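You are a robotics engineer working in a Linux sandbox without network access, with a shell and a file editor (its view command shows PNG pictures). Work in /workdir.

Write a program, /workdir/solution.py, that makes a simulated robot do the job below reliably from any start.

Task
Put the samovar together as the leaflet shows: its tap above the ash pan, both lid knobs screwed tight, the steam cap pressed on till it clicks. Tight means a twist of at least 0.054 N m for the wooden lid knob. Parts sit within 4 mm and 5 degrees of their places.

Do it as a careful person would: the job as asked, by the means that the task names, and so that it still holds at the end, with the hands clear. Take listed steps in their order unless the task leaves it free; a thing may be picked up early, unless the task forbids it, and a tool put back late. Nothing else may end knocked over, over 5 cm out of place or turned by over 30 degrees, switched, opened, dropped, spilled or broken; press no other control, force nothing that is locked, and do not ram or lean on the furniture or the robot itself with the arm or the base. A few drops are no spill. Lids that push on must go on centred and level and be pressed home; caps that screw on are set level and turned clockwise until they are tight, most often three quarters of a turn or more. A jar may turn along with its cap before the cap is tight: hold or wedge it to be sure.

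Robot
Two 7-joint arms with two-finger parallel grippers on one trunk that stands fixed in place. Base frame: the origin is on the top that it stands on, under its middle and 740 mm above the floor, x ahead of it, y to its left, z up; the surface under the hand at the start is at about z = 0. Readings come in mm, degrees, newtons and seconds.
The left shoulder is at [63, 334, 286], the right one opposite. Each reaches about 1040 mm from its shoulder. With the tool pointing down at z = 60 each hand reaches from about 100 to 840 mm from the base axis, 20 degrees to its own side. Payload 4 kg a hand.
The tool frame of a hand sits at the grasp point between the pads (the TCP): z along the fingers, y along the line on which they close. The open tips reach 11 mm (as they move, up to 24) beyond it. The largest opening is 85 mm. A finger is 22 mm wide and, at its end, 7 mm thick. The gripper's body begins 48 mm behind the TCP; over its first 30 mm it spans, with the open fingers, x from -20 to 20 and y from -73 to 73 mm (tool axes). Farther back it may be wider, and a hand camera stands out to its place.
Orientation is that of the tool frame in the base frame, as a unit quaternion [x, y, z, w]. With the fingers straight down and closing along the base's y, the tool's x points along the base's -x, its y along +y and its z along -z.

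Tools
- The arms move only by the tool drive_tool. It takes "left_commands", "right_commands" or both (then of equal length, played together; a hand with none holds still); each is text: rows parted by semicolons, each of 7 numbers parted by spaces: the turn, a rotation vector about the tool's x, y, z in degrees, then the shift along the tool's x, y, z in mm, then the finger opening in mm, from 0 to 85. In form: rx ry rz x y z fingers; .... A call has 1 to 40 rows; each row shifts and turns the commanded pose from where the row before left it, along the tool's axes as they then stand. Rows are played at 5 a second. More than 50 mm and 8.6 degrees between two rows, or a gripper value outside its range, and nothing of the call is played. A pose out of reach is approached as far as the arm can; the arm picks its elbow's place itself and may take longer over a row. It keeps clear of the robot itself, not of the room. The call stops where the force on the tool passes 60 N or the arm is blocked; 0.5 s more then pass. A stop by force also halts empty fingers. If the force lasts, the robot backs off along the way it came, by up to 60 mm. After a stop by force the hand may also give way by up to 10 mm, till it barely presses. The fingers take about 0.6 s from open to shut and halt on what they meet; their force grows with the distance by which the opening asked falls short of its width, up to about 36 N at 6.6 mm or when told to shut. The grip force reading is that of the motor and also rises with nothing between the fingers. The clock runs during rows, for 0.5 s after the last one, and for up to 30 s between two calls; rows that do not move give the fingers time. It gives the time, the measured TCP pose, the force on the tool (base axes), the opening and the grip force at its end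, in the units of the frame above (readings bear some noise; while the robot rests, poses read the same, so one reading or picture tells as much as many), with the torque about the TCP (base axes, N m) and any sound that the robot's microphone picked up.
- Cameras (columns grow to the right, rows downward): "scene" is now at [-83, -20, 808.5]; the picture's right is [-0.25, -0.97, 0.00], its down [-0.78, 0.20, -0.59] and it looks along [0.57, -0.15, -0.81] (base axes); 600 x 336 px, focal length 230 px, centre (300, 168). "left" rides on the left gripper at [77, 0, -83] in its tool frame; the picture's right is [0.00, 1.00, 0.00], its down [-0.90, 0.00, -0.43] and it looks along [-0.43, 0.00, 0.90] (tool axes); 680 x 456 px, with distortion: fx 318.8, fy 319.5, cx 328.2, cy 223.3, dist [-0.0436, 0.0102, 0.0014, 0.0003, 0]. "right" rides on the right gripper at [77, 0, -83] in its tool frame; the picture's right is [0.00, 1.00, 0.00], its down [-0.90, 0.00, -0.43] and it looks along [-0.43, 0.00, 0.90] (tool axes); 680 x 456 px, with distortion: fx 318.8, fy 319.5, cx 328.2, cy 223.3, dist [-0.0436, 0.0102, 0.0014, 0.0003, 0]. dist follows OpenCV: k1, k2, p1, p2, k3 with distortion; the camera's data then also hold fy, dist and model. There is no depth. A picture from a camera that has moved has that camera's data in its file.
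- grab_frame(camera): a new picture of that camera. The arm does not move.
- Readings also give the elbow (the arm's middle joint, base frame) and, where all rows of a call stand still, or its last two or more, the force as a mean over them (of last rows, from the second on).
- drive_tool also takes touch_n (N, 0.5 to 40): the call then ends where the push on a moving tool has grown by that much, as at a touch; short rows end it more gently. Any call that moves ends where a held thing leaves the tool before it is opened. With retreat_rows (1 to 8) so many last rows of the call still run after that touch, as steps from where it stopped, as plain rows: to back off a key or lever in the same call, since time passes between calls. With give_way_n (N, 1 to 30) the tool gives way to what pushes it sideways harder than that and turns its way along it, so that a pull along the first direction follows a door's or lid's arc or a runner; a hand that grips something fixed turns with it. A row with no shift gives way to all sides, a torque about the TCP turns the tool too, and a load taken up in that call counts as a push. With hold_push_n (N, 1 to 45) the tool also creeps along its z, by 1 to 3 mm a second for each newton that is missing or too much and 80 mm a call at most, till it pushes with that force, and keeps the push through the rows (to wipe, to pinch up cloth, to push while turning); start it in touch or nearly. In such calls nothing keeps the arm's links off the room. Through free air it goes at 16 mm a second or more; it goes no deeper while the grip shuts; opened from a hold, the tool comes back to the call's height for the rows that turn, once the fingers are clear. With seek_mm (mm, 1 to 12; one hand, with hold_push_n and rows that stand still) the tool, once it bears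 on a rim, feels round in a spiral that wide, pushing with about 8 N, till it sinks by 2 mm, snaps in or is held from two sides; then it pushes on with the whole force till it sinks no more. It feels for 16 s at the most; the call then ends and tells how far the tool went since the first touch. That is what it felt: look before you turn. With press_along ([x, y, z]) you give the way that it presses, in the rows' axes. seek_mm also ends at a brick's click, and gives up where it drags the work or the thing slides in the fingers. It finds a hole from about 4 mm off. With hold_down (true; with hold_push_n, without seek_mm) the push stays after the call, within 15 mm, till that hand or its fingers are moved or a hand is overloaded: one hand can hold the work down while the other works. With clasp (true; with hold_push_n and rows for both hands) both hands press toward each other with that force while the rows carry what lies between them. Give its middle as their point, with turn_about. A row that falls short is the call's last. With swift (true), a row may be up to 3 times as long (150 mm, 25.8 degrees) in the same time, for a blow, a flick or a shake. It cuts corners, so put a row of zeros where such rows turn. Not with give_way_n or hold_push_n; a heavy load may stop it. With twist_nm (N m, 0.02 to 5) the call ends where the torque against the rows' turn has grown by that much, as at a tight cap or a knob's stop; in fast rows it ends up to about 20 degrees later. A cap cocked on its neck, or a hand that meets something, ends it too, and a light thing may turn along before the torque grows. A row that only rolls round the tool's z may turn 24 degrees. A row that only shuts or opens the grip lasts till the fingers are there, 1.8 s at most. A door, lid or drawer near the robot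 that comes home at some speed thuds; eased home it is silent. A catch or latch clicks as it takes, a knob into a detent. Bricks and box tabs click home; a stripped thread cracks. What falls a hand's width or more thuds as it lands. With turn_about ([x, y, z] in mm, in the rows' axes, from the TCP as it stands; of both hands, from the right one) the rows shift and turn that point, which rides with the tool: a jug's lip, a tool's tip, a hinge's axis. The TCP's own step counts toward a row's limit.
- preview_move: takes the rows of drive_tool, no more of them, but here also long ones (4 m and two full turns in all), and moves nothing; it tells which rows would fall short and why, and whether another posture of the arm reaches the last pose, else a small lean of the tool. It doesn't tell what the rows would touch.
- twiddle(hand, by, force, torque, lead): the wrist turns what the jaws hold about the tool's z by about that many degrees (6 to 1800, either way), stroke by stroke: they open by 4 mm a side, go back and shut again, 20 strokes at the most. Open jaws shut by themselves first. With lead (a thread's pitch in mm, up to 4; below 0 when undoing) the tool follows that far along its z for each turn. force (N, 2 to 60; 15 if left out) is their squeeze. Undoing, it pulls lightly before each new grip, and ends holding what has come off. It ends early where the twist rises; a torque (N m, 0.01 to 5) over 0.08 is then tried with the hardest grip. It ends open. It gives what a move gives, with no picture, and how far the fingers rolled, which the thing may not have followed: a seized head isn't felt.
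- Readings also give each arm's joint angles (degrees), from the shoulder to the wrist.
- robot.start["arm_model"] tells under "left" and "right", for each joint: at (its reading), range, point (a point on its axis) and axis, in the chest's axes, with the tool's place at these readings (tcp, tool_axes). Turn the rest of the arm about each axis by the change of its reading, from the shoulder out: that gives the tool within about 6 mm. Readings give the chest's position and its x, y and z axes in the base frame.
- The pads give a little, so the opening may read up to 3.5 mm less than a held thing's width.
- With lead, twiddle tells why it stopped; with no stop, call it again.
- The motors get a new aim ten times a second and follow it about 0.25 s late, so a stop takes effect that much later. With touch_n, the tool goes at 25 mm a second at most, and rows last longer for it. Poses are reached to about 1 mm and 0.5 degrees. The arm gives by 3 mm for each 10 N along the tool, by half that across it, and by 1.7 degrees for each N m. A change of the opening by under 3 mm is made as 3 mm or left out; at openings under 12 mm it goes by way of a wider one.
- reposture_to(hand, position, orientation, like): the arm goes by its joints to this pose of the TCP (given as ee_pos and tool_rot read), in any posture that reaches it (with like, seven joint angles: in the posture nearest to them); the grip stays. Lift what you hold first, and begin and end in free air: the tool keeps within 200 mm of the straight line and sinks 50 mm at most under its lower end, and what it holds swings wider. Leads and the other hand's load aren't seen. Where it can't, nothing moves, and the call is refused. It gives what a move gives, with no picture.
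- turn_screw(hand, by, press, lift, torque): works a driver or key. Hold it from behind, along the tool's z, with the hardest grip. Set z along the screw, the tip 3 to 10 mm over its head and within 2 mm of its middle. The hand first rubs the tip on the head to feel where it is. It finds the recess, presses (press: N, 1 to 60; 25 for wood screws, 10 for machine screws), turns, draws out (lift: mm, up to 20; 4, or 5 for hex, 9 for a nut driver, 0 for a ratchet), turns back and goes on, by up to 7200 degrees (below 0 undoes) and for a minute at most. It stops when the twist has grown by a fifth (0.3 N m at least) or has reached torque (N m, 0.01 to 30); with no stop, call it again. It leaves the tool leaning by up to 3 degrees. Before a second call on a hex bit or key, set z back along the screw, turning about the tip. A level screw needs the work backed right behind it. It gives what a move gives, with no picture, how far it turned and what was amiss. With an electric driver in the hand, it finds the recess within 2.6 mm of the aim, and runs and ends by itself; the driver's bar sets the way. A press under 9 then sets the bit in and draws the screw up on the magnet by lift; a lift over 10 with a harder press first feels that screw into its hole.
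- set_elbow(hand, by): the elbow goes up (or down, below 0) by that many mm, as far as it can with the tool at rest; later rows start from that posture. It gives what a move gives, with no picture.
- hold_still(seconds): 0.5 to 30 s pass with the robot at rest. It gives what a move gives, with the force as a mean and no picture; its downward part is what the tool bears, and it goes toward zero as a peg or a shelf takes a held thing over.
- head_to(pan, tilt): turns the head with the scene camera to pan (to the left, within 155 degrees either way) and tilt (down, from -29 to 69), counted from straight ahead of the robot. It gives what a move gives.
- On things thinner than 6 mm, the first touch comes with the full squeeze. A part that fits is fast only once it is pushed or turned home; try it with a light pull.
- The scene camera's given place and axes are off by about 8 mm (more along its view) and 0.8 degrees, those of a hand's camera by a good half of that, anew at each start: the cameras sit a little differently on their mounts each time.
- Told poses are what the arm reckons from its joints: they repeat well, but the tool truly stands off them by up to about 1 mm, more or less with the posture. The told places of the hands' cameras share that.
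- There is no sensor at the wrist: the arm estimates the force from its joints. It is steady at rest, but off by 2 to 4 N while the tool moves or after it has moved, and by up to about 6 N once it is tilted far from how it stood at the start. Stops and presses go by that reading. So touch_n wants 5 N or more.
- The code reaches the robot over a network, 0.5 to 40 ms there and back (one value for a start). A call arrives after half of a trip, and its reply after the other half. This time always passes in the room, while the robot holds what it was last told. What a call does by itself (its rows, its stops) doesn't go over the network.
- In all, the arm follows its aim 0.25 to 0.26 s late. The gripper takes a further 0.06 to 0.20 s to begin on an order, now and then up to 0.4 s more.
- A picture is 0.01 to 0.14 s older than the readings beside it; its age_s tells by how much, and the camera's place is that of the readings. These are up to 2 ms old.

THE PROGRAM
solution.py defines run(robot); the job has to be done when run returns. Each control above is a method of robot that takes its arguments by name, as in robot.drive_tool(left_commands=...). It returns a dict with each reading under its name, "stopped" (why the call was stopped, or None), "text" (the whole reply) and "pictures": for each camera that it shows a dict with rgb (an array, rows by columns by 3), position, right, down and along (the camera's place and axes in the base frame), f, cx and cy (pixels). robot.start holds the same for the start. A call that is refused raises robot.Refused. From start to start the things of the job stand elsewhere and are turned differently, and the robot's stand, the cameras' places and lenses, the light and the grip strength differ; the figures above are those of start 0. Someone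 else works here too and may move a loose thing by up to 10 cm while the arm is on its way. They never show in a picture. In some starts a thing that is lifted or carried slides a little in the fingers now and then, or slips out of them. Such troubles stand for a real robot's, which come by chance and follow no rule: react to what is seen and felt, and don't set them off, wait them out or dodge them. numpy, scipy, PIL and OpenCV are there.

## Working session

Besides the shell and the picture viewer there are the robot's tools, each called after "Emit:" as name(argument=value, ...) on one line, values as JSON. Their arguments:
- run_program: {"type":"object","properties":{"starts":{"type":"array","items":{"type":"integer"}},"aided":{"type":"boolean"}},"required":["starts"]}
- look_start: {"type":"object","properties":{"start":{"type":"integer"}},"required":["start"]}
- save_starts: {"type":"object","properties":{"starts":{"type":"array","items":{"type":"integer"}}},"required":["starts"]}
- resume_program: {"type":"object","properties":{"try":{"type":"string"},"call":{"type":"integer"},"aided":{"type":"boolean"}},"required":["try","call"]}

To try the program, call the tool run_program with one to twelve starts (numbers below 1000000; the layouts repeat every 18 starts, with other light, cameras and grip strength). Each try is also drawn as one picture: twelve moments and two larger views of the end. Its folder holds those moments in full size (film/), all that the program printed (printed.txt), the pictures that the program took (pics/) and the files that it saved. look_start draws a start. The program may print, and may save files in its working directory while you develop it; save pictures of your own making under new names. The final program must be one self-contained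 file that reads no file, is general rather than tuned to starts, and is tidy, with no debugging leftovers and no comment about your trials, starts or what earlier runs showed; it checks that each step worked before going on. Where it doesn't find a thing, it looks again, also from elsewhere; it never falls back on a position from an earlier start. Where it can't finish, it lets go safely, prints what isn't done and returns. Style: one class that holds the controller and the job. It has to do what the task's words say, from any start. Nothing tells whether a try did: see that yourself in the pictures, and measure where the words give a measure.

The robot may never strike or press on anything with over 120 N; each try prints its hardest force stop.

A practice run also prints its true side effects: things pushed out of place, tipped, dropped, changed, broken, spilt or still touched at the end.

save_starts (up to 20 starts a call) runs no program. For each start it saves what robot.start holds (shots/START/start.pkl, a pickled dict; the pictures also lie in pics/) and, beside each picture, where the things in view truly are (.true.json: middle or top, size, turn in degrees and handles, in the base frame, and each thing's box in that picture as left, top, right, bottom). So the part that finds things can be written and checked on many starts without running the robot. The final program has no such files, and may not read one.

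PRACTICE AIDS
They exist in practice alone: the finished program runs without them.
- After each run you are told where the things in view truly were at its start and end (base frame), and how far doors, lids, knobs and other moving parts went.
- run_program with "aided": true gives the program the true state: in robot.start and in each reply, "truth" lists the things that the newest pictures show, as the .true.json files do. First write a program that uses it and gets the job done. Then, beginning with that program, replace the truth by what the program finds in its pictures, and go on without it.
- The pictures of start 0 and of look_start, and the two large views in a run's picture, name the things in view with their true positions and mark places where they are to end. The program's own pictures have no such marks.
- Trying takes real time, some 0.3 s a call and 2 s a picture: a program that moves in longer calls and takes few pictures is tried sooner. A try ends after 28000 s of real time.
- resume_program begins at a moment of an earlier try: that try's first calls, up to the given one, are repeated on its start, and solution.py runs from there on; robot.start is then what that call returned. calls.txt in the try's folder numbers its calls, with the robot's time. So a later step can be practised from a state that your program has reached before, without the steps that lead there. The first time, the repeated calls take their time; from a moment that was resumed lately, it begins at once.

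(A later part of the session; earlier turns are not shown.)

```bash
cd /workdir; cat src/a_geom.py src/d_arm.py src/e_steps.py
```

```text
"""Assemble the samovar: find each part by its 3-D edge model, carry it, seat it, check it."""
import re
from collections import namedtuple
from functools import lru_cache, partial
from itertools import accumulate, combinations, islice, product
from types import SimpleNamespace as Record

import cv2
import numpy as np
from scipy.ndimage import binary_erosion
from scipy.spatial import cKDTree
from scipy.spatial.transform import Rotation

UP = np.array([0.0, 0.0, 1.0])


# ---------------------------------------------------------------- poses (4 x 4, mm and degrees)

def unit(v):
    return v / np.maximum(np.linalg.norm(v, axis=-1, keepdims=True), 1e-9)


def wrap(angle, period=360):
    return (angle + period / 2) % period - period / 2


def frame(at=(0, 0, 0), turn=(0, 0, 0)):
    """The pose at a point, turned by a rotation vector."""
    pose = np.eye(4)
    pose[:3, :3] = Rotation.from_rotvec(np.radians(turn)).as_matrix()
    pose[:3, 3] = at
    return pose


def upright(at, yaw):
    return frame(at, (0, 0, yaw))


def inverse(pose):
    return np.linalg.inv(pose)


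def carry(pose, points):
    return np.asarray(points, float) @ pose[:3, :3].T + pose[:3, 3]


def turn_of(pose):
    return Rotation.from_matrix(pose[:3, :3]).as_rotvec(degrees=True)


def yaw_of(pose):
    return np.degrees(np.arctan2(pose[1, 0] - pose[0, 1], pose[0, 0] + pose[1, 1]))


def tilt_of(pose):
    return np.degrees(np.arccos(np.clip(pose[2, 2], -1, 1)))


def moved(pose, shift=(0, 0, 0), turn=(0, 0, 0)):
    """The pose shifted along, and turned in place about, the axes of the outer frame."""
    out = frame(turn=turn) @ pose
    out[:3, 3] = pose[:3, 3] + shift
    return out


def raised(pose, height):
    return moved(pose, UP * height)


def turned_by(pose, yaw):
    """The pose turned about its own z."""
    return pose @ upright((0, 0, 0), yaw)


def distance(a, b):
    return np.linalg.norm((a - b)[:3, 3])


def bearing(start, end):
    return np.degrees(np.arctan2(end[1] - start[1], end[0] - start[0]))


def aimed(at, axis):
    """A pose at a point whose z runs along the axis."""
    axis = unit(np.asarray(axis, float))
    hinge = np.cross(UP, axis)
    angle = np.degrees(np.arctan2(np.linalg.norm(hinge), axis[2]))
    return frame(at, unit(hinge + [1e-7, 0, 0]) * angle)


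# ---------------------------------------------------------------- shapes
# A shape lists samples of its edges (point, tangent, the normals of the two faces that meet there,
# and how plainly the edge shows when it is no outline) and can tell which points lie inside it.

def spaced(a, b, step=2.0):
    count = max(1, int(round(np.linalg.norm(b - a) / step)))
    return a + (b - a) * ((np.arange(count) + 0.5) / count)[:, None]


def edge_rows(points, tangent, first, second, crease):
    rows = np.empty((len(points), 13))
    rows[:, 0:3], rows[:, 3:6], rows[:, 6:9], rows[:, 9:12], rows[:, 12] = points, tangent, first, second, crease
    return rows


def area_test(outline):
    """A test for points lying within a plane outline."""
    low = outline.min(0) - 1
    size = ((outline.max(0) + 1 - low) * 4).astype(int)
    mask = np.zeros(size[::-1] + 1, np.uint8)
    cv2.fillPoly(mask, [np.round((outline - low) * 4).astype(np.int32)], 1)
    return lambda u, v: mask[np.clip(np.round((v - low[1]) * 4), 0, size[1]).astype(int),
                             np.clip(np.round((u - low[0]) * 4), 0, size[0]).astype(int)] > 0


def placed(rows, inside, pose):
    rows = rows.copy()
    rows[:, :12] = (rows[:, :12].reshape(-1, 3) @ pose[:3, :3].T).reshape(-1, 12)
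    rows[:, :3] += pose[:3, 3]
    back = inverse(pose)
    return Record(rows=rows, inside=lambda points: inside(carry(back, points)))


def lathe(profile, at=(0, 0, 0), axis=UP, crease=0.3):
    """A turned shape; the profile is a closed line of (radius, height), up the outside and down the inside."""
    profile = np.array(profile, float)
    following = np.roll(profile, -1, axis=0)
    ways = unit(following - profile)
    count = 8 * int(np.clip(profile[:, 0].max() / 3, 3, 16))
    angles = np.arange(count) * 2 * np.pi / count

    def around(radial, height, offset=0.0):
        return np.c_[radial * np.cos(angles + offset), radial * np.sin(angles + offset), np.full(count, height)]

    rows, half = [], np.pi / count
    for start, end, way, before in zip(profile, following, ways, np.roll(ways, 1, axis=0)):
        normal, earlier = (way[1], -way[0]), (before[1], -before[0])
        if start[0] > 0:
            rows.append(edge_rows(around(*start), around(1, 0, np.pi / 2), around(*earlier), around(*normal),
                                  crease * (way @ before < 0.8)))
        if abs(way[1]) > 0.2 and start[0] + end[0] > 0:
            rows += [edge_rows(around(*point), around(*way), around(*normal, -half), around(*normal, half), 0)
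                     for point in spaced(start, end)]
    within = area_test(profile)
    return placed(np.vstack(rows), lambda p: within(np.hypot(p[:, 0], p[:, 1]), p[:, 2]), aimed(at, axis))


def prism(outline, low, high, pose=np.eye(4), crease=0.3):
    """An anticlockwise outline in x and y, drawn out from one height to another."""
    outline = np.array(outline, float)
    corners = np.c_[outline, np.zeros(len(outline))]
    following = np.roll(corners, -1, axis=0)
    normals = np.cross(unit(following - corners), UP)
    rows = []
    for start, end, normal, earlier in zip(corners, following, normals, np.roll(normals, 1, axis=0)):
        rows.append(edge_rows(spaced(start + UP * low, start + UP * high), UP, earlier, normal, crease))
        for height, face in ((low, -UP), (high, UP)):
            rows.append(edge_rows(spaced(start, end) + UP * height, unit(end - start), normal, face, crease))
    within = area_test(outline)
    return placed(np.vstack(rows), lambda p: within(p[:, 0], p[:, 1]) & (p[:, 2] >= low) & (p[:, 2] <= high), pose)


def block(xs, ys, zs, crease=0.3):
    (left, right), (front, back) = sorted(xs), sorted(ys)
    return prism([(left, front), (right, front), (right, back), (left, back)], *zs, crease=crease)


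def marking(outline, pose):
    """A figure drawn on a level face, which lies at the given pose."""
    corners = np.c_[outline, np.full(len(outline), 0.2)]
    rows = [edge_rows(spaced(a, b), unit(b - a), UP, UP, 0.9) for a, b in zip(corners, np.roll(corners, -1, axis=0))]
    return placed(np.vstack(rows), lambda points: np.zeros(len(points), bool), pose)


def rod(*knots):
    """A bent round bar through knots of (x, y, z, radius)."""
    knots, pieces = np.array(knots, float), []
    for a, b in zip(knots, knots[1:]):
        length = np.linalg.norm(b[:3] - a[:3])
        piece = lathe([(0, 0), (a[3], 0), (b[3], length), (0, length)], a[:3], b[:3] - a[:3], crease=0)
        piece.rows = piece.rows[np.abs(piece.rows[:, 3:6] @ unit(b[:3] - a[:3])) > 0.5]
        pieces.append(piece)
    return pieces


def thinned(points, spacing):
    cells = (points // spacing).astype(int) @ [1, 1000, 1000000]
    return points[np.unique(cells, return_index=True)[1]]


def solid(shapes):
    """Shapes joined into one body, with a grid of the millimetre cubes that it fills and points on its skin."""
    rows = np.vstack([shape.rows for shape in shapes])
    owner = np.repeat(np.arange(len(shapes)), [len(shape.rows) for shape in shapes])
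    beside = 0.7 * (rows[:, 6:9] - rows[:, 9:12])
    seam = np.any([(owner != number) & (shape.inside(rows[:, :3] + beside) | shape.inside(rows[:, :3] - beside))
                   for number, shape in enumerate(shapes)], axis=0)
    low = np.floor(rows[:, :3].min(0)) - 2
    filled = np.zeros((rows[:, :3].max(0) - low + 4).astype(int), bool)
    for shape in shapes:
        a = np.maximum((shape.rows[:, :3].min(0) - low - 1).astype(int), 1)
        b = np.minimum((shape.rows[:, :3].max(0) - low + 2).astype(int), np.array(filled.shape) - 1)
        for level in range(a[2], b[2]):
            cells = np.mgrid[a[0]:b[0], a[1]:b[1], level:level + 1].reshape(3, -1).T
            filled[a[0]:b[0], a[1]:b[1], level] |= shape.inside(cells + low + 0.5).reshape((b - a)[:2])
    skin = np.argwhere(filled & ~binary_erosion(filled)) + low + 0.5
    return Record(rows=rows, seam=seam, low=low, filled=filled, skin=thinned(skin, 3), rough=thinned(skin, 12))


def blocked(body, pose, points, eye):
    """Which of the points the body hides from the eye."""
    back = inverse(pose)
    start = carry(back, points) - body.low
    way = unit(carry(back, eye) - body.low - start) + 1e-9
    size = np.array(body.filled.shape)
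    a, b = -start / way, (size - start) / way
    enter = np.maximum(np.minimum(a, b).max(1), 0)
    leave = np.minimum(np.maximum(a, b).min(1), np.linalg.norm(points - eye, axis=1) - 25)
    hidden = leave > enter
    if hidden.any():
        steps = np.arange(0, (leave - enter)[hidden].max(), 1.0)
        along = np.minimum(enter[hidden, None] + steps, leave[hidden, None]).astype(np.float32)
        cells = [np.clip(start[hidden, i, None] + along * way[hidden, i, None], 0, size[i] - 1).astype(np.int16)
                 for i in range(3)]
        hidden[hidden] = body.filled[tuple(cells)].any(1)
    return hidden


# ---------------------------------------------------------------- the arms

HANDS = ('right', 'left')
SHOULDER = {'left': np.array([60, 330, 285.8]), 'right': np.array([60, -330, 285.8])}
SENSE = {'left': np.array([-1, 1, 1, 1, 1, 1, 1]), 'right': np.array([1, 1, -1, 1, -1, 1, -1])}
LOWEST = np.array([-175, -126, -175, 2, -175, -117, -175])
HIGHEST = np.array([175, 126, 175, 145, 175, 117, 175])
UPPER_ARM, FOREARM, WRIST_TO_TCP = 420.8, 314.4, 309.5
CAMERA = np.array([77.0, 0.0, -83.0])


def pointing_down(at, yaw, lean=0.0, roll=0.0):
    """A tool pose with the fingers down, leant about their closing line and rolled across it."""
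    return upright(at, yaw) @ frame(turn=(roll, 0, 0)) @ frame(turn=(0, 180 + lean, 0))


def heading_of(pose):
    """The yaw of a tool that points down."""
    return np.degrees(np.arctan2(-pose[0, 1], pose[1, 1]))


def joint_angles(hand, pose):
    """The angles that reach the pose with the elbow high, and their least distance from a limit."""
    shoulder, wrist = SHOULDER[hand], carry(pose, -WRIST_TO_TCP * UP)
    span = np.linalg.norm(wrist - shoulder)
    if not 200 < span < UPPER_ARM + FOREARM - 4:
        return None, -1.0
    line = (wrist - shoulder) / span
    along = (UPPER_ARM ** 2 - FOREARM ** 2 + span ** 2) / (2 * span)
    upward, swing = unit(UP - line * line[2]), np.radians(np.arange(-40, 41, 5))[:, None]
    outward = np.cos(swing) * upward + np.sin(swing) * np.cross(line, upward)
    upper = unit(along * line + np.sqrt(UPPER_ARM ** 2 - along ** 2) * outward)
    back = upper[:, :2] @ line[:2] < 0
    first = np.c_[np.arctan2(upper[:, 1], upper[:, 0]) + np.pi * back, np.arccos(upper[:, 2]) * (1 - 2 * back)]
    turn = Rotation.from_euler('ZY', first)
    lower = turn.inv().apply(unit(wrist - shoulder - UPPER_ARM * upper))
    second = np.c_[np.arctan2(lower[:, 1], lower[:, 0]), np.arccos(lower[:, 2])]
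    rest = (turn * Rotation.from_euler('ZY', second)).inv().as_matrix() @ (pose[:3, :3] * [-1, -1, 1])
    third = np.c_[np.arctan2(rest[:, 1, 2], rest[:, 0, 2]), np.arccos(np.clip(rest[:, 2, 2], -1, 1)),
                  np.arctan2(rest[:, 2, 1], -rest[:, 2, 0])]
    angles = wrap(np.degrees(np.c_[first, second, third]) * SENSE[hand])
    margins = np.minimum(angles - LOWEST, HIGHEST - angles).min(1)
    best = np.argmax(np.minimum(margins, 15) - np.degrees(np.abs(swing[:, 0])) / 10)
    return angles[best], margins[best]


def arm_at(hand, angles):
    """The tool's pose at these angles, and points along the middle of the arm's links."""
    angles = np.asarray(angles, float) * SENSE[hand]
    pose, joints = frame(SHOULDER[hand]), [SHOULDER[hand]]
    for turns, length in zip(np.split(angles, [2, 4]), (UPPER_ARM, FOREARM, WRIST_TO_TCP)):
        pose[:3, :3] = pose[:3, :3] @ Rotation.from_euler('ZYZ'[:len(turns)], turns, degrees=True).as_matrix()
        pose[:3, 3] += pose[:3, 2] * length
        joints.append(pose[:3, 3].copy())
    joints[-1] = carry(pose, -170 * UP)
    return pose @ upright((0, 0, 0), 180), np.vstack([spaced(a, b, 40) for a, b in zip(joints, joints[1:])])


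def looking_at(point, distance, yaw, lean):
    """The tool pose that shows the point in the open part of the hand camera's picture."""
    pose = pointing_down((0, 0, 0), yaw, lean)
    sight = np.array([-np.sin(np.radians(17.5)), 0, np.cos(np.radians(17.5))])
    return moved(pose, point - carry(pose, CAMERA + distance * sight))


def higher_postures(hand, angles):
    """The posture and ever higher ones: straight up while that is in reach, then drawn back at the shoulder."""
    postures = [np.array(angles)]
    for _ in range(6):
        higher, margin = joint_angles(hand, raised(arm_at(hand, postures[-1])[0], 60))
        if margin < 3 or np.abs(higher - postures[-1]).max() > 45:
            higher = np.clip(postures[-1] + [0, -7, 0, 0, 0, 7, 0], LOWEST + 2, HIGHEST - 2)
        postures.append(higher)
    return [tuple(posture.tolist()) for posture in postures]


def wrist_first_or_last(start, end):
    """Stops between two postures that leave a long turn of the last joint to a quicker move of its own."""
    change = np.subtract(end, start)
    spare = np.sign(change[6]) * (abs(change[6]) - np.abs(change[:6]).max())
    if spare * np.sign(change[6]) < 30:
        return [[]]
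    return [[(*start[:6], start[6] + spare)], [(*end[:6], end[6] - spare)], []]


# ---------------------------------------------------------------- the leaflet's steps

ALL_ROUND = tuple(range(0, 360, 30))
TENTHS = tuple(range(0, 360, 36))
HALVES = (0, 180)


def step(name, base, seat, depth, grips, alike=(0,), **more):
    """A part's seat on its base, how deep it goes in, its grips, and the turns that leave it looking alike.

    It may also have a way in other than downward, a height at which it rests proud until it is fastened, a choice of
    spins at its seat, a firmer push, less slack to slide in the fingers, and a yaw that it is set ahead by because
    tightening the knobs drags it back.
    """
    usual = dict(kind=name, way=-UP, proud=0.0, spins=alike, push=5, slack=16, ahead=0.0)
    return Record(name=name, base=base, seat=np.array(seat), depth=depth, grips=grips, alike=alike, **{**usual, **more})


def pinches(at, width, bite, yaws=(0,), leans=(0, -10, 10, -20, 20), roll=0, spare=14, about=(0,), cost=0):
    """Grips as tool poses in the part's frame, with the finger tips a bite beyond the point that they pinch.

    A part that is held by its middle is a little nearer to the camera's side than its outline suggests.
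    """
    return [Record(pose=upright((0, 0, 0), turn) @ pointing_down(at, yaw, lean, roll if yaw < 180 else -roll)
                   @ frame(UP * (bite - finger_reach(width))), width=width, cost=cost + abs(lean) / 4,
                   pinch=frame(UP * (finger_reach(width) - bite), (0, -lean, 0)),
                   bias=frame((0 if any(at[:2]) else 0.7, 0, 0)),
                   opening=min(width + spare, 85), release=min(width + spare - 6, 85))
            for turn in about for yaw in yaws for lean in leans]


STEPS = [
    step('ash pan', 'foot', (0, -19.3, 20), 69, way=np.array([0.0, 1.0, 0.0]),
         grips=[*pinches((0, -41, 13), 15.8, 7, [90], (-10, -15, -20)),
                *pinches((0, -41, 13), 15.8, 7, [270], (10, 15, 20))], slack=10),
    step('grate', 'foot', (0, 0, 62.5), 21.5, pinches((0, 0, 20), 14, 12), TENTHS),
    step('boiler', 'foot', (0, 0, 72.3), 12, pinches((0, 60.6, 115), 3, 20, HALVES, (0, -10, 10), roll=8, spare=28,
                                                     about=(0, 45, 135, 180, 225, 315)), ahead=1.5),
    step('tap plug', 'boiler', (0, -95, 28.7), 21.3, pinches((0, 0, 38), 27.8, 7, [90]), HALVES, ahead=1.5),
    step('flue pipe', 'boiler', (0, 0, 19.7), 13, pinches((0, 0, 138), 41.8, 13), ALL_ROUND),
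    step('lid', 'boiler', (0, 0, 118), 43, pinches((0, 0, 16), 49.6, 2.5, range(45, 360, 90), [0]), slack=4,
         ahead=3.0),
    step('steam cap', 'lid', (0, 44, 12.5), 7, pinches((0, 0, 9), 15.8, 5), ALL_ROUND,
         proud=2.2, spins=(90, 270), push=12, slack=9),
    *[step(side + ' knob', 'lid', (x, 0, 12.5), 9, pinches((0, 0, 16), 20.8, 8, leans=[0]), ALL_ROUND,
           kind='knob', proud=4.2, spins=HALVES, push=12, slack=12) for side, x in (('left', -47), ('right', 47))],
    step('crown', 'flue pipe', (0, 0, 135.8), 14, pinches((0, 0, 36), 76.6, 9), ALL_ROUND),
    step('teapot', 'crown', (0, 0, 33.7), 7,
         grips=[*pinches((55.5, 0, 35), 8, 14, [0], (0, -10, 10)), *pinches((55.5, 0, 35), 8, 14, [180], [0], cost=8)]),
    step('strainer', 'teapot', (0, 0, 34.3), 31.7, pinches((0, 0, 37), 53.8, 4), ALL_ROUND),
    step('teapot lid', 'strainer', (0, 0, 34.3), 6.3, pinches((0, 0, 24), 13.4, 5.5), ALL_ROUND, slack=8),
]


def salvage(step, rest, spins):
    """The step with grips for a fallen part: across its axis, leaning towards its top, or, if it is squat, anyhow."""
    lying, grips = resting(step.kind, rest), []
    points = carry(lying, body_of(step.kind).rows[:, :3])
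    ways = [(carry(lying, UP * rest.pinch), rest.width, yaw, lean * side, 0)
            for lean in (-15, 0, 15, 30, 40, 50, 60) for yaw, side in ((0, 1), (180, -1))]
    if np.ptp(points[:, 0]) < 35:
        for yaw, lean, aside in product(range(0, 360, 30), (0, -25, 25), (0, -6, 6)):
            axes = upright((0, 0, 0), yaw)[:3, :3].T
            ways.append((UP * points[:, 2].max() / 2 + axes[0] * aside, np.ptp(points @ axes[1]), yaw, lean,
                         2 + abs(aside) / 2 + 8 * (yaw % 90 > 0)))
    for at, width, yaw, lean, cost in ways:
        grip = pinches(at, width, 6, [yaw], [lean], spare=12, cost=cost)[0]
        pose = raised(grip.pose, max(0, 1.5 - carry(grip.pose, finger_tips(width))[:, 2].min()))
        grips.append(Record(**{**vars(grip), 'pose': inverse(lying) @ pose, 'bias': np.eye(4)}))
    return Record(**{**vars(step), 'grips': grips, 'spins': spins, 'alike': ALL_ROUND if rest.tilt == 180 else (0,)})


def hover_height(step, grip):
    """How far above its grip the hand is well clear of the part, or has lifted it clear."""
    return max(body_of(step.kind).rows[:, 2].max() + 45 - grip.pose[2, 3], 12 - step.depth * step.way[2])
```

```bash
cd /workdir; cat src/b_models.py dev.py build.py
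```

```text
# ---------------------------------------------------------------- the kit
# Each part stands on z = 0 of its own frame; in the finished samovar all frames are turned alike,
# with the tap and the ash pan's front towards -y and the teapot's spout towards -x.

BOARD = 8.0


def foot_shapes():
    ball = [(0, 0), (5, 0), (9, 5), (9, 10), (6, 14), (0, 14)]
    return [block((-61, 61), (-61, 61), (14, 20)), block((-42, 42), (-42, 42), (44, 48)),
            block((-30.5, 30.5), (30, 42), (20, 44), crease=0),
            lathe([(30, 48), (41, 48), (41, 80), (41.8, 81), (41.8, 82.3), (40.5, 83.6), (38.7, 83.6), (37.4, 82.3),
                   (37.4, 62), (30, 62)]),
            *[block((side * 30.5, side * 42), (-42, 42), (20, 44)) for side in (-1, 1)],
            *[lathe(ball, (x, y, 0), crease=0) for x in (-51, 51) for y in (-51, 51)]]


def pan_shapes():
    handle = [(0, 0), (4, 0), (4, 6.5), (7.9, 10.4), (7.9, 18.3), (4, 21.4), (0, 21.4)]
    return [block((-29.2, 29.2), (-22.7, 46), (0, 22), crease=0.1), block((-34.6, 34.6), (-25.4, -22.7), (0, 25.4)),
            lathe(handle, (0, -25.4, 13), (0, -1, 0), crease=0)]


def grate_shapes():
    slot = [(12.1, -1.9), (30, -1.9), (30, 1.9), (12.1, 1.9)]
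    return [lathe([(0, 0), (36.3, 0), (36.3, 4.6), (3.8, 4.6), (3.8, 11), (7, 14), (7, 25.7), (6, 26.7), (0, 26.7)]),
            *[marking(slot, upright((0, 0, 4.6), yaw)) for yaw in range(0, 360, 36)]]


def boiler_shapes():
    shapes = [lathe([(43, 0), (46, 0), (46, 16), (54, 25), (61.5, 40), (64.4, 60), (65, 80), (64, 100), (60.5, 125),
                     (57.5, 125), (61, 100), (62, 70), (58, 42), (46.5, 17), (24.5, 17), (24.5, 29.5), (22, 29.5),
                     (22, 12), (43, 12)]),
              lathe([(0, 24.5), (9.8, 24.5), (9.8, 50), (6.8, 50), (6.8, 28), (0, 28)], (0, -95, 0)),
              *rod((0, -57, 38.4, 4.9), (0, -86, 38.4, 4.9)),
              *rod((0, -104, 36.7, 4), (0, -113.5, 34.8, 4), (0, -116.5, 29.5, 4), (0, -116.5, 12, 3.1))]
    for side in (-1, 1):
        grip = [(0, -15), (5, -15), (6, -9), (6, 9), (5, 15), (0, 15)]
        shapes.append(lathe(grip, (side * 88.7, 0, 105.3), (0, 1, 0), crease=0))
        for y in (-20.4, 20.4):
            shapes += rod((side * 60, y, 99, 2.1), (side * 84, y, 105.3, 2.1), (side * 88.7, 0.8 * y, 105.3, 2.1))
    return shapes


def plug_shapes():
    key = [(4.8, 28), (13.9, 38), (10, 47.7), (0, 54), (-10, 47.7), (-13.9, 38), (-4.8, 28)]
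    return [lathe([(0, 0), (5.9, 0), (5.9, 21.3), (8.4, 21.3), (8.4, 24), (4.1, 24), (4.1, 28), (0, 28)]),
            prism(key, -2.6, 2.6, frame(turn=(90, 0, 0)))]


def lid_shapes():
    return [lathe([(54, 0), (56.5, 0), (56.5, 6), (61.3, 6), (61.3, 9.1), (57, 12.5), (24.8, 12.5), (24.8, 18.6),
                   (21.7, 18.6), (21.7, 9), (54, 9)]),
            lathe([(0, 12), (4.7, 12), (4.7, 19), (0, 19)], (0, 44, 0)),
            *[lathe([(0, 12), (2.6, 12), (2.6, 21), (0, 21)], (x, 0, 0)) for x in (-47, 47)]]


def teapot_shapes():
    return [lathe([(0, 0), (32, 0), (32, 7), (38, 15), (42.5, 25), (44.3, 35), (43.5, 45), (40.2, 51), (36.2, 56),
                   (28, 62.5), (26.5, 65.6), (24.3, 65.6), (24.3, 62), (39, 45), (39, 22), (27, 5), (0, 5)],
                  crease=0.15),
            *rod((36, 0, 52, 4), (61, 0, 54.4, 4), (69, 0, 47.2, 4), (68.7, 0, 32.5, 4), (62.8, 0, 25.3, 4),
                 (40, 0, 21.2, 4)),
            *rod((-41, 0, 26, 7.5), (-56.5, 0, 29.9, 6), (-60.4, 0, 40, 5.2), (-63.5, 0, 51.2, 4.4),
                 (-72.8, 0, 60.2, 3.8))]


def turned(*profile, crease=0.3):
    return lambda: [lathe(profile, crease=crease)]


SHAPES = {
    'foot': foot_shapes, 'ash pan': pan_shapes, 'grate': grate_shapes, 'boiler': boiler_shapes, 'tap plug': plug_shapes,
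    'lid': lid_shapes, 'teapot': teapot_shapes,
    'flue pipe': turned((18.4, 0), (20.9, 0), (20.9, 13), (26, 13), (26, 17), (20.9, 17), (20.9, 149.8),
                        (18.4, 149.8)),
    'steam cap': turned((0, 0), (7.9, 0), (7.9, 13.2), (3.3, 17.3), (0, 17.3), crease=0),
    'knob': turned((0, 0), (7.2, 0), (10.4, 10), (10.4, 21.5), (6.8, 25.6), (0, 25.6), crease=0),
    'crown': turned((22, 0), (24.6, 0), (24.6, 14.4), (38.3, 31), (38.3, 40.7), (35.7, 40.7), (35.7, 33.7),
                    (27, 33.7), (18.5, 14), (22, 14)),
    'strainer': turned((0, 0), (18.5, 0), (21, 3.7), (22.8, 31.7), (26.9, 31.7), (26.9, 40.6), (20.8, 40.6),
                       (18, 3), (0, 3)),
    'teapot lid': turned((0, 0), (18.5, 0), (18.5, 6.3), (26, 6.3), (26, 7.6), (18.8, 12.4), (4.5, 16.5), (4.5, 18.5),
                         (6.7, 21), (6.7, 26.8), (3.8, 29.5), (0, 29.5), crease=0),
}

# How a part comes to rest when it falls over: its spin about its axis and the tilt of that axis,
# with the place along the axis at which it can then be pinched and its width there.
Rest = namedtuple('Rest', 'spin tilt pinch width')
STANDS = Rest(0, 0, 0, 0)
FALLEN = {'tap plug': [Rest(0, 78, 42, 5.2), Rest(90, 100, 19.5, 16.8)], 'flue pipe': [Rest(0, 92, 110, 41.8)],
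          'steam cap': [Rest(0, tilt, 9.5, 15.8) for tilt in (90, 141)],
          'knob': [Rest(0, tilt, 16, 20.8) for tilt in (90, 57, 124)],
          'strainer': [Rest(0, 78, 36.2, 53.8), Rest(0, 180, 15, 44.5)]}


def finger_reach(opening):
    """How far the finger tips stand beyond the TCP."""
    return 24 - 57.2 + np.sqrt(57.2 ** 2 - (opening / 2 - 6) ** 2)


def finger_tips(opening):
    """The outer corners of the fingers' ends, in the tool frame."""
    return list(product((-11, 11), (-opening / 2 - 7, opening / 2 + 7), [finger_reach(opening)]))


def hand_shapes(opening):
    """The gripper with its camera, in the tool frame."""
    side_on = frame(turn=np.ones(3) * 120 / np.sqrt(3))
    tip, pad = finger_reach(opening), opening / 2
    knuckle = (62 + 0.07 * opening, -68 - 0.28 * opening)

    def link(a, b, half_width):
        a, b = np.array(a), np.array(b)
        along = 7 * unit(b - a)
        across = along[::-1] * [-1, 1]
        corners = [a - along - across, b + along - across, b + along + across, a - along + across]
        return prism(corners, -half_width, half_width, side_on)

    shapes = [prism([(-43, -80), (43, -80), (22, -48), (-22, -48)], -20, 20, side_on),
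              lathe([(0, -160), (43, -160), (43, -90), (25, -80), (0, -80)]),
              block((-56, -35), (-22, 22), (-128, -80)), block((40, 84), (-15, 15), (-128, -104)),
              prism([(-45, -30), (45, -30), (45, -3), (-45, -3)], -18, 18,
                    frame((77, 0, -83), (0, -25.5, 0)) @ side_on)]
    for side in (-1, 1):
        shapes += [block((-11, 11), (side * pad, side * (pad + 7)), (tip - 38, tip)),
                   block((-8.5, 8.5), (side * (pad + 7), side * (pad + 13.5)), (tip - 45, tip - 6)),
                   link((side * (pad + 9), tip - 46), (side * (pad + 26), tip - 52), 13.5),
                   link((side * 13, -84), (side * (pad + 9), tip - 47), 19),
                   link((side * (pad + 26), tip - 52), (side * knuckle[0], knuckle[1]), 13.5)]
    return shapes


@lru_cache(maxsize=None)
def body_of(kind):
    return solid(SHAPES[kind]())


@lru_cache(maxsize=None)
def marks_of(kind):
    """What tells a round part's yaw: all of it but its turned main shape."""
    return solid(SHAPES[kind]()[1:])


@lru_cache(maxsize=None)
def resting(kind, rest):
    """The pose in which a part stands, or lies tipped towards +x, on z = 0 at the origin."""
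    if rest == STANDS:
        return np.eye(4)
    pose = turned_by(frame(turn=(0, rest.tilt, 0)), rest.spin)
    points = carry(pose, body_of(kind).rows[:, :3])
    low, high = points.min(0), points.max(0)
    return moved(pose, -np.r_[(low + high)[:2] / 2, low[2]])


def rests_of(kind):
    return [STANDS, *FALLEN.get(kind, [])]


def rest_at(kind, pose):
    """The way of resting that a pose is nearest to."""
    return max(rests_of(kind), key=lambda rest: resting(kind, rest)[2, :3] @ pose[2, :3])


def floor_under(kind, pose):
    """The level of the table or board on which a part rests, or over which it is."""
    return min(carry(pose, body_of(kind).rows[:, :3])[:, 2].min(), BOARD)


@lru_cache(maxsize=6)
def hand_body(opening):
    return solid(hand_shapes(opening))


# ================================================================ practice only
import pickle, base64, time
ATTEMPTS = 4; PECKS = PECKS[:8]
np.set_printoptions(precision=1, suppress=True, linewidth=200)
TRUE = {'samovar foot': 'foot', 'fire grate': 'grate', 'samovar boiler': 'boiler', 'flue pipe': 'flue pipe', 'boiler lid': 'lid',
        'teapot crown': 'crown', 'porcelain teapot': 'teapot', 'tea strainer': 'strainer', 'teapot lid': 'teapot lid', 'ash pan': 'ash pan',
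        'tap plug': 'tap plug', 'wooden lid knob': 'knob', 'steam cap': 'steam cap', 'samovar leaflet': 'leaflet'}
OFFSET = {'boiler': (0, -27.7), 'teapot': (-0.3, 0)}
def true_pose(t):
    kind = TRUE[t['name']]
    return upright([*t['centre'][:2], t['foot_top_z'][0]], t['yaw']) @ frame([*-np.array(OFFSET.get(kind, (0, 0))), 0])
class Spy:
    def __init__(s, robot, n=0): s.r, s.n, s.start, s.Refused, s.truth, s.log = robot, n, robot.start, robot.Refused, [], []; s.wall = {}; s.cpu = []; s.c0 = time.process_time(); s.owner = None
    def __getattr__(s, k):
        def call(**kw):
            s.n += 1; t0 = time.time(); s.cpu.append(time.process_time() - s.c0)
            try: r = getattr(s.r, k)(**kw)
            except s.Refused as e:
                s.n -= 1; s.owner.say('REFUSED', k, str(e)[:150]); raise
            s.wall[k] = s.wall.get(k, 0) + time.time() - t0; s.c0 = time.process_time()
            if r.get('truth'): s.truth = r['truth']
            s.log.append('%d %s %s -> %s' % (s.n, k, str(kw)[:260], r['text'][:1600] if k != 'grab_frame' else ''))
            heard = re.findall(r'heard:.*', r['text'])
            if heard or k == 'twiddle' and r['stopped'] or k == 'reposture_to' and r['stopped']: s.owner.say('EVENT', k, heard, str(r['stopped'])[:70], re.findall(r'rolled: \S+', r['text']))
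            return r
        return call
class Dev(SamovarAssembler):
    loud = False
    def __init__(s, robot):
        super().__init__(Spy(robot)); s.robot.owner = s; s.shots = []; s.lines = []; s.ctx = ''
    def say(s, *a):
        line = ' '.join(str(x) for x in (s.robot.n, *a)); s.lines.append(line)
        if s.loud: print(line)
    def err(s, part, pose):
        ts = [t for t in s.robot.truth if TRUE.get(t['name']) == part.kind]
        if not ts: return ''
        t = min(ts, key=lambda t: np.linalg.norm(true_pose(t)[:3, 3] - pose[:3, 3]))
        if t['tilt'] > 6 or tilt_of(pose) > 6: return 'cerr %s t%d/%.0f' % (carry(pose, (part.body.rows[:, :3].min(0) + part.body.rows[:, :3].max(0)) / 2) - t['centre'], t['tilt'], tilt_of(pose))
        return 'err %s %s t%d' % ((pose - true_pose(t))[:3, 3], '' if part.kind not in ('foot', 'ash pan', 'boiler', 'lid', 'tap plug', 'teapot') else '%.1f' % wrap(yaw_of(pose) - t['yaw']), t['tilt'])
    def measure(s, part, views, leeway, reach):
        import sys
        found = super().measure(part, views, leeway, reach)
        if not found.sure and found.seen and s.robot.truth:
            ts = [true_pose(t) for t in s.robot.truth if TRUE.get(t['name']) == part.kind and t['tilt'] < 4]
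            if any(distance(t, found.pose) < 3 for t in ts) and sys._getframe(1).f_code.co_name != 'confirm': found.sure = True; s.say('FALSE ALARM')
        s.say(sys._getframe(1).f_code.co_name, part.name, '%.2f/%d' % (found.score, found.seen), (found.pose - part.pose)[:3, 3], 'y%.1f t%.1f' % (wrap(yaw_of(found.pose) - yaw_of(part.pose)), tilt_of(found.pose)), s.err(part, found.pose))
        return found
    def see_load(s, view):
        before = s.held.shown; found = super().see_load(view); h = s.held; c = inverse(view.tool @ h.grip.pinch) @ found.pose @ inverse(before) @ h.grip.pinch
        s.say(' load', h.part.name, '%.2f/%.2f/%d' % (found.score, h.score, found.seen), 'w%.1f' % s.state[h.hand + '_width'], c[:3, 3], turn_of(c), 'ADOPT' * (h.shown is not before), s.err(h.part, h.part.pose), 'stop' * bool(s.state['stopped']), 'lag', ((s.aim[h.hand] - view.tool) @ h.pose)[:3, 3])
        return found
    def examine(s, part):
        r0 = rest_at(part.kind, part.pose).tilt; best = super().examine(part)
        s.say('examine', part.name, 'was', r0, 'now', rest_at(part.kind, best.pose).tilt, '%.2f/%d' % (best.score, best.seen), 'tilt %.0f' % tilt_of(best.pose), 'floor %.1f' % carry(best.pose, part.body.rows[:, :3])[:, 2].min(), 'lost' * part.lost, s.err(part, best.pose))
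        return best
    def set_down(s, spot):
        part = s.held.part; hand = s.held.hand; super().set_down(spot); s.look(hand); s.say(' down', part.name, 'tilt %.0f' % tilt_of(spot), s.err(part, spot))
    def take(s, plan):
        step = plan.step
        s.say('PLAN', step.name, 't%.0f' % s.state['time_s'], plan.hand, 'gc', plan.grip.cost, 'turn', plan.turn, 'spin', plan.spin, 'cost %.1f' % plan.cost)
        super().take(plan); h = s.held
        s.say(' grip', 'w%.1f' % h.width, 'F', s.state[h.hand + '_grip_force'], '%.2f' % h.score, (h.pose - inverse(h.grip.pose))[:3, 3], s.err(h.part, s.tool(h.hand) @ h.pose))
    def insert(s, seat, way, depth, push=5):
        n = len(s.shots); h = s.held; s.say(' lag', ((s.aim[h.hand] - s.tool(h.hand)) @ h.pose)[:3, 3]); super().insert(seat, way, depth, push)
        s.say(' in', s.held.part.name, 'pecks', (len(s.shots) - n) // 2, (s.held.part.pose - seat)[:3, 3], 'F', s.state[s.held.hand + '_ft_force'])
    def search(s, parts, views):
        super().search(parts, views)
        s.say('search', len(views), 't%.0f' % s.state['time_s'], 'missing', [p.name for p in parts if p.lost], [(p.name, p.pose[:3, 3].round().tolist()) for p in parts if not p.lost and len(parts) < 4])
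    def survey(s):
        super().survey(); s.say('mounts', {h: m.change.round(1).tolist() for h, m in s.mounts.items()}, 'leaflet', len(s.leaflet))
    def find_front(s):
        super().find_front(); s.say('front', s.foot.pose[:3, 3], '%.1f' % yaw_of(s.foot.pose), s.err(s.foot, s.foot.pose))
    def assemble(s, step):
        try: super().assemble(step)
        except Setback as e:
            s.say('SETBACK', step.name, e); raise
        finally: s.dump()
    def persist(s, step):
        s.mark(); super().persist(step)
    def screw_tight(s, hand):
        n = s.robot.n; super().screw_tight(hand); s.say(' screwed', (s.robot.n - n - 1) // 2, 'strokes')
    def look(s, hand):
        n = s.robot.n + 1
        s.shots.append(dict(n=n, hand=hand, tool=s.tool(hand), w=s.state[hand + '_width'], mount=s.mounts[hand].change.copy(),
                            poses={k: None if p.lost else p.pose for k, p in s.parts.items()}, held=s.held and s.held.part.name, inhand=s.held and s.held.pose))
        try: v = super().look(hand)
        finally: s.shots[-1]['truth'] = s.robot.truth
        s.last = v; v.n = n
        return v
    def mark(s):
        pickle.dump(dict(n=s.robot.n, aim=s.aim, opening=s.opening, mounts={h: vars(m) for h, m in s.mounts.items()}, leaflet=s.leaflet.astype(np.float32), front=s.front_known,
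                         parts={k: {a: b for a, b in vars(p).items() if a != 'body'} for k, p in s.parts.items()}), open('state%03d.pkl' % s.robot.n, 'wb'))
    def restore(s):
        d = pickle.loads(base64.b64decode(STATE)); s.robot.n = d['n']; s.opening = d['opening']; s.leaflet = d['leaflet']; s.front_known = d['front']; s.started = True
        for h, m in d['mounts'].items(): vars(s.mounts[h]).update(m)
        for k, p in d['parts'].items(): vars(s.parts[k]).update(p)
        s.state = s.robot.r.start; s.aim = d['aim']
    def dump(s):
        pickle.dump(s.shots, open('shots.pkl', 'wb')); open('log.txt', 'w').write('\n'.join(s.robot.log)); open('lines.txt', 'w').write('\n'.join(s.lines))
def run(robot):
    d = Dev(robot)
    try:
        if STATE: d.restore()
        experiment(d)
    except Exception:
        import traceback; print(re.sub(r"\n    .*", "", traceback.format_exc())[-900:])
    finally:
        d.say('end t%.0f' % d.state['time_s'], 'wall', {k: round(v) for k, v in d.robot.wall.items()}, 'cpu', round(sum(d.robot.cpu)), 'MB', __import__('resource').getrusage(0).ru_maxrss // 1024); d.dump()
"""build.py [experiment.py [state.pkl]] : no arguments makes the final file"""
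import sys,glob,base64
s=''.join(open(f).read() for f in sorted(glob.glob('src/*.py')))
if len(sys.argv)>1:
    s+=open('dev.py').read()+'\nSTATE = %r\n'%(base64.b64encode(open(sys.argv[2],'rb').read()).decode() if len(sys.argv)>2 else '')+open(sys.argv[1]).read()
compile(s,'solution.py','exec'); open('solution.py','w').write(s); print(len(s.splitlines()),'lines')
```

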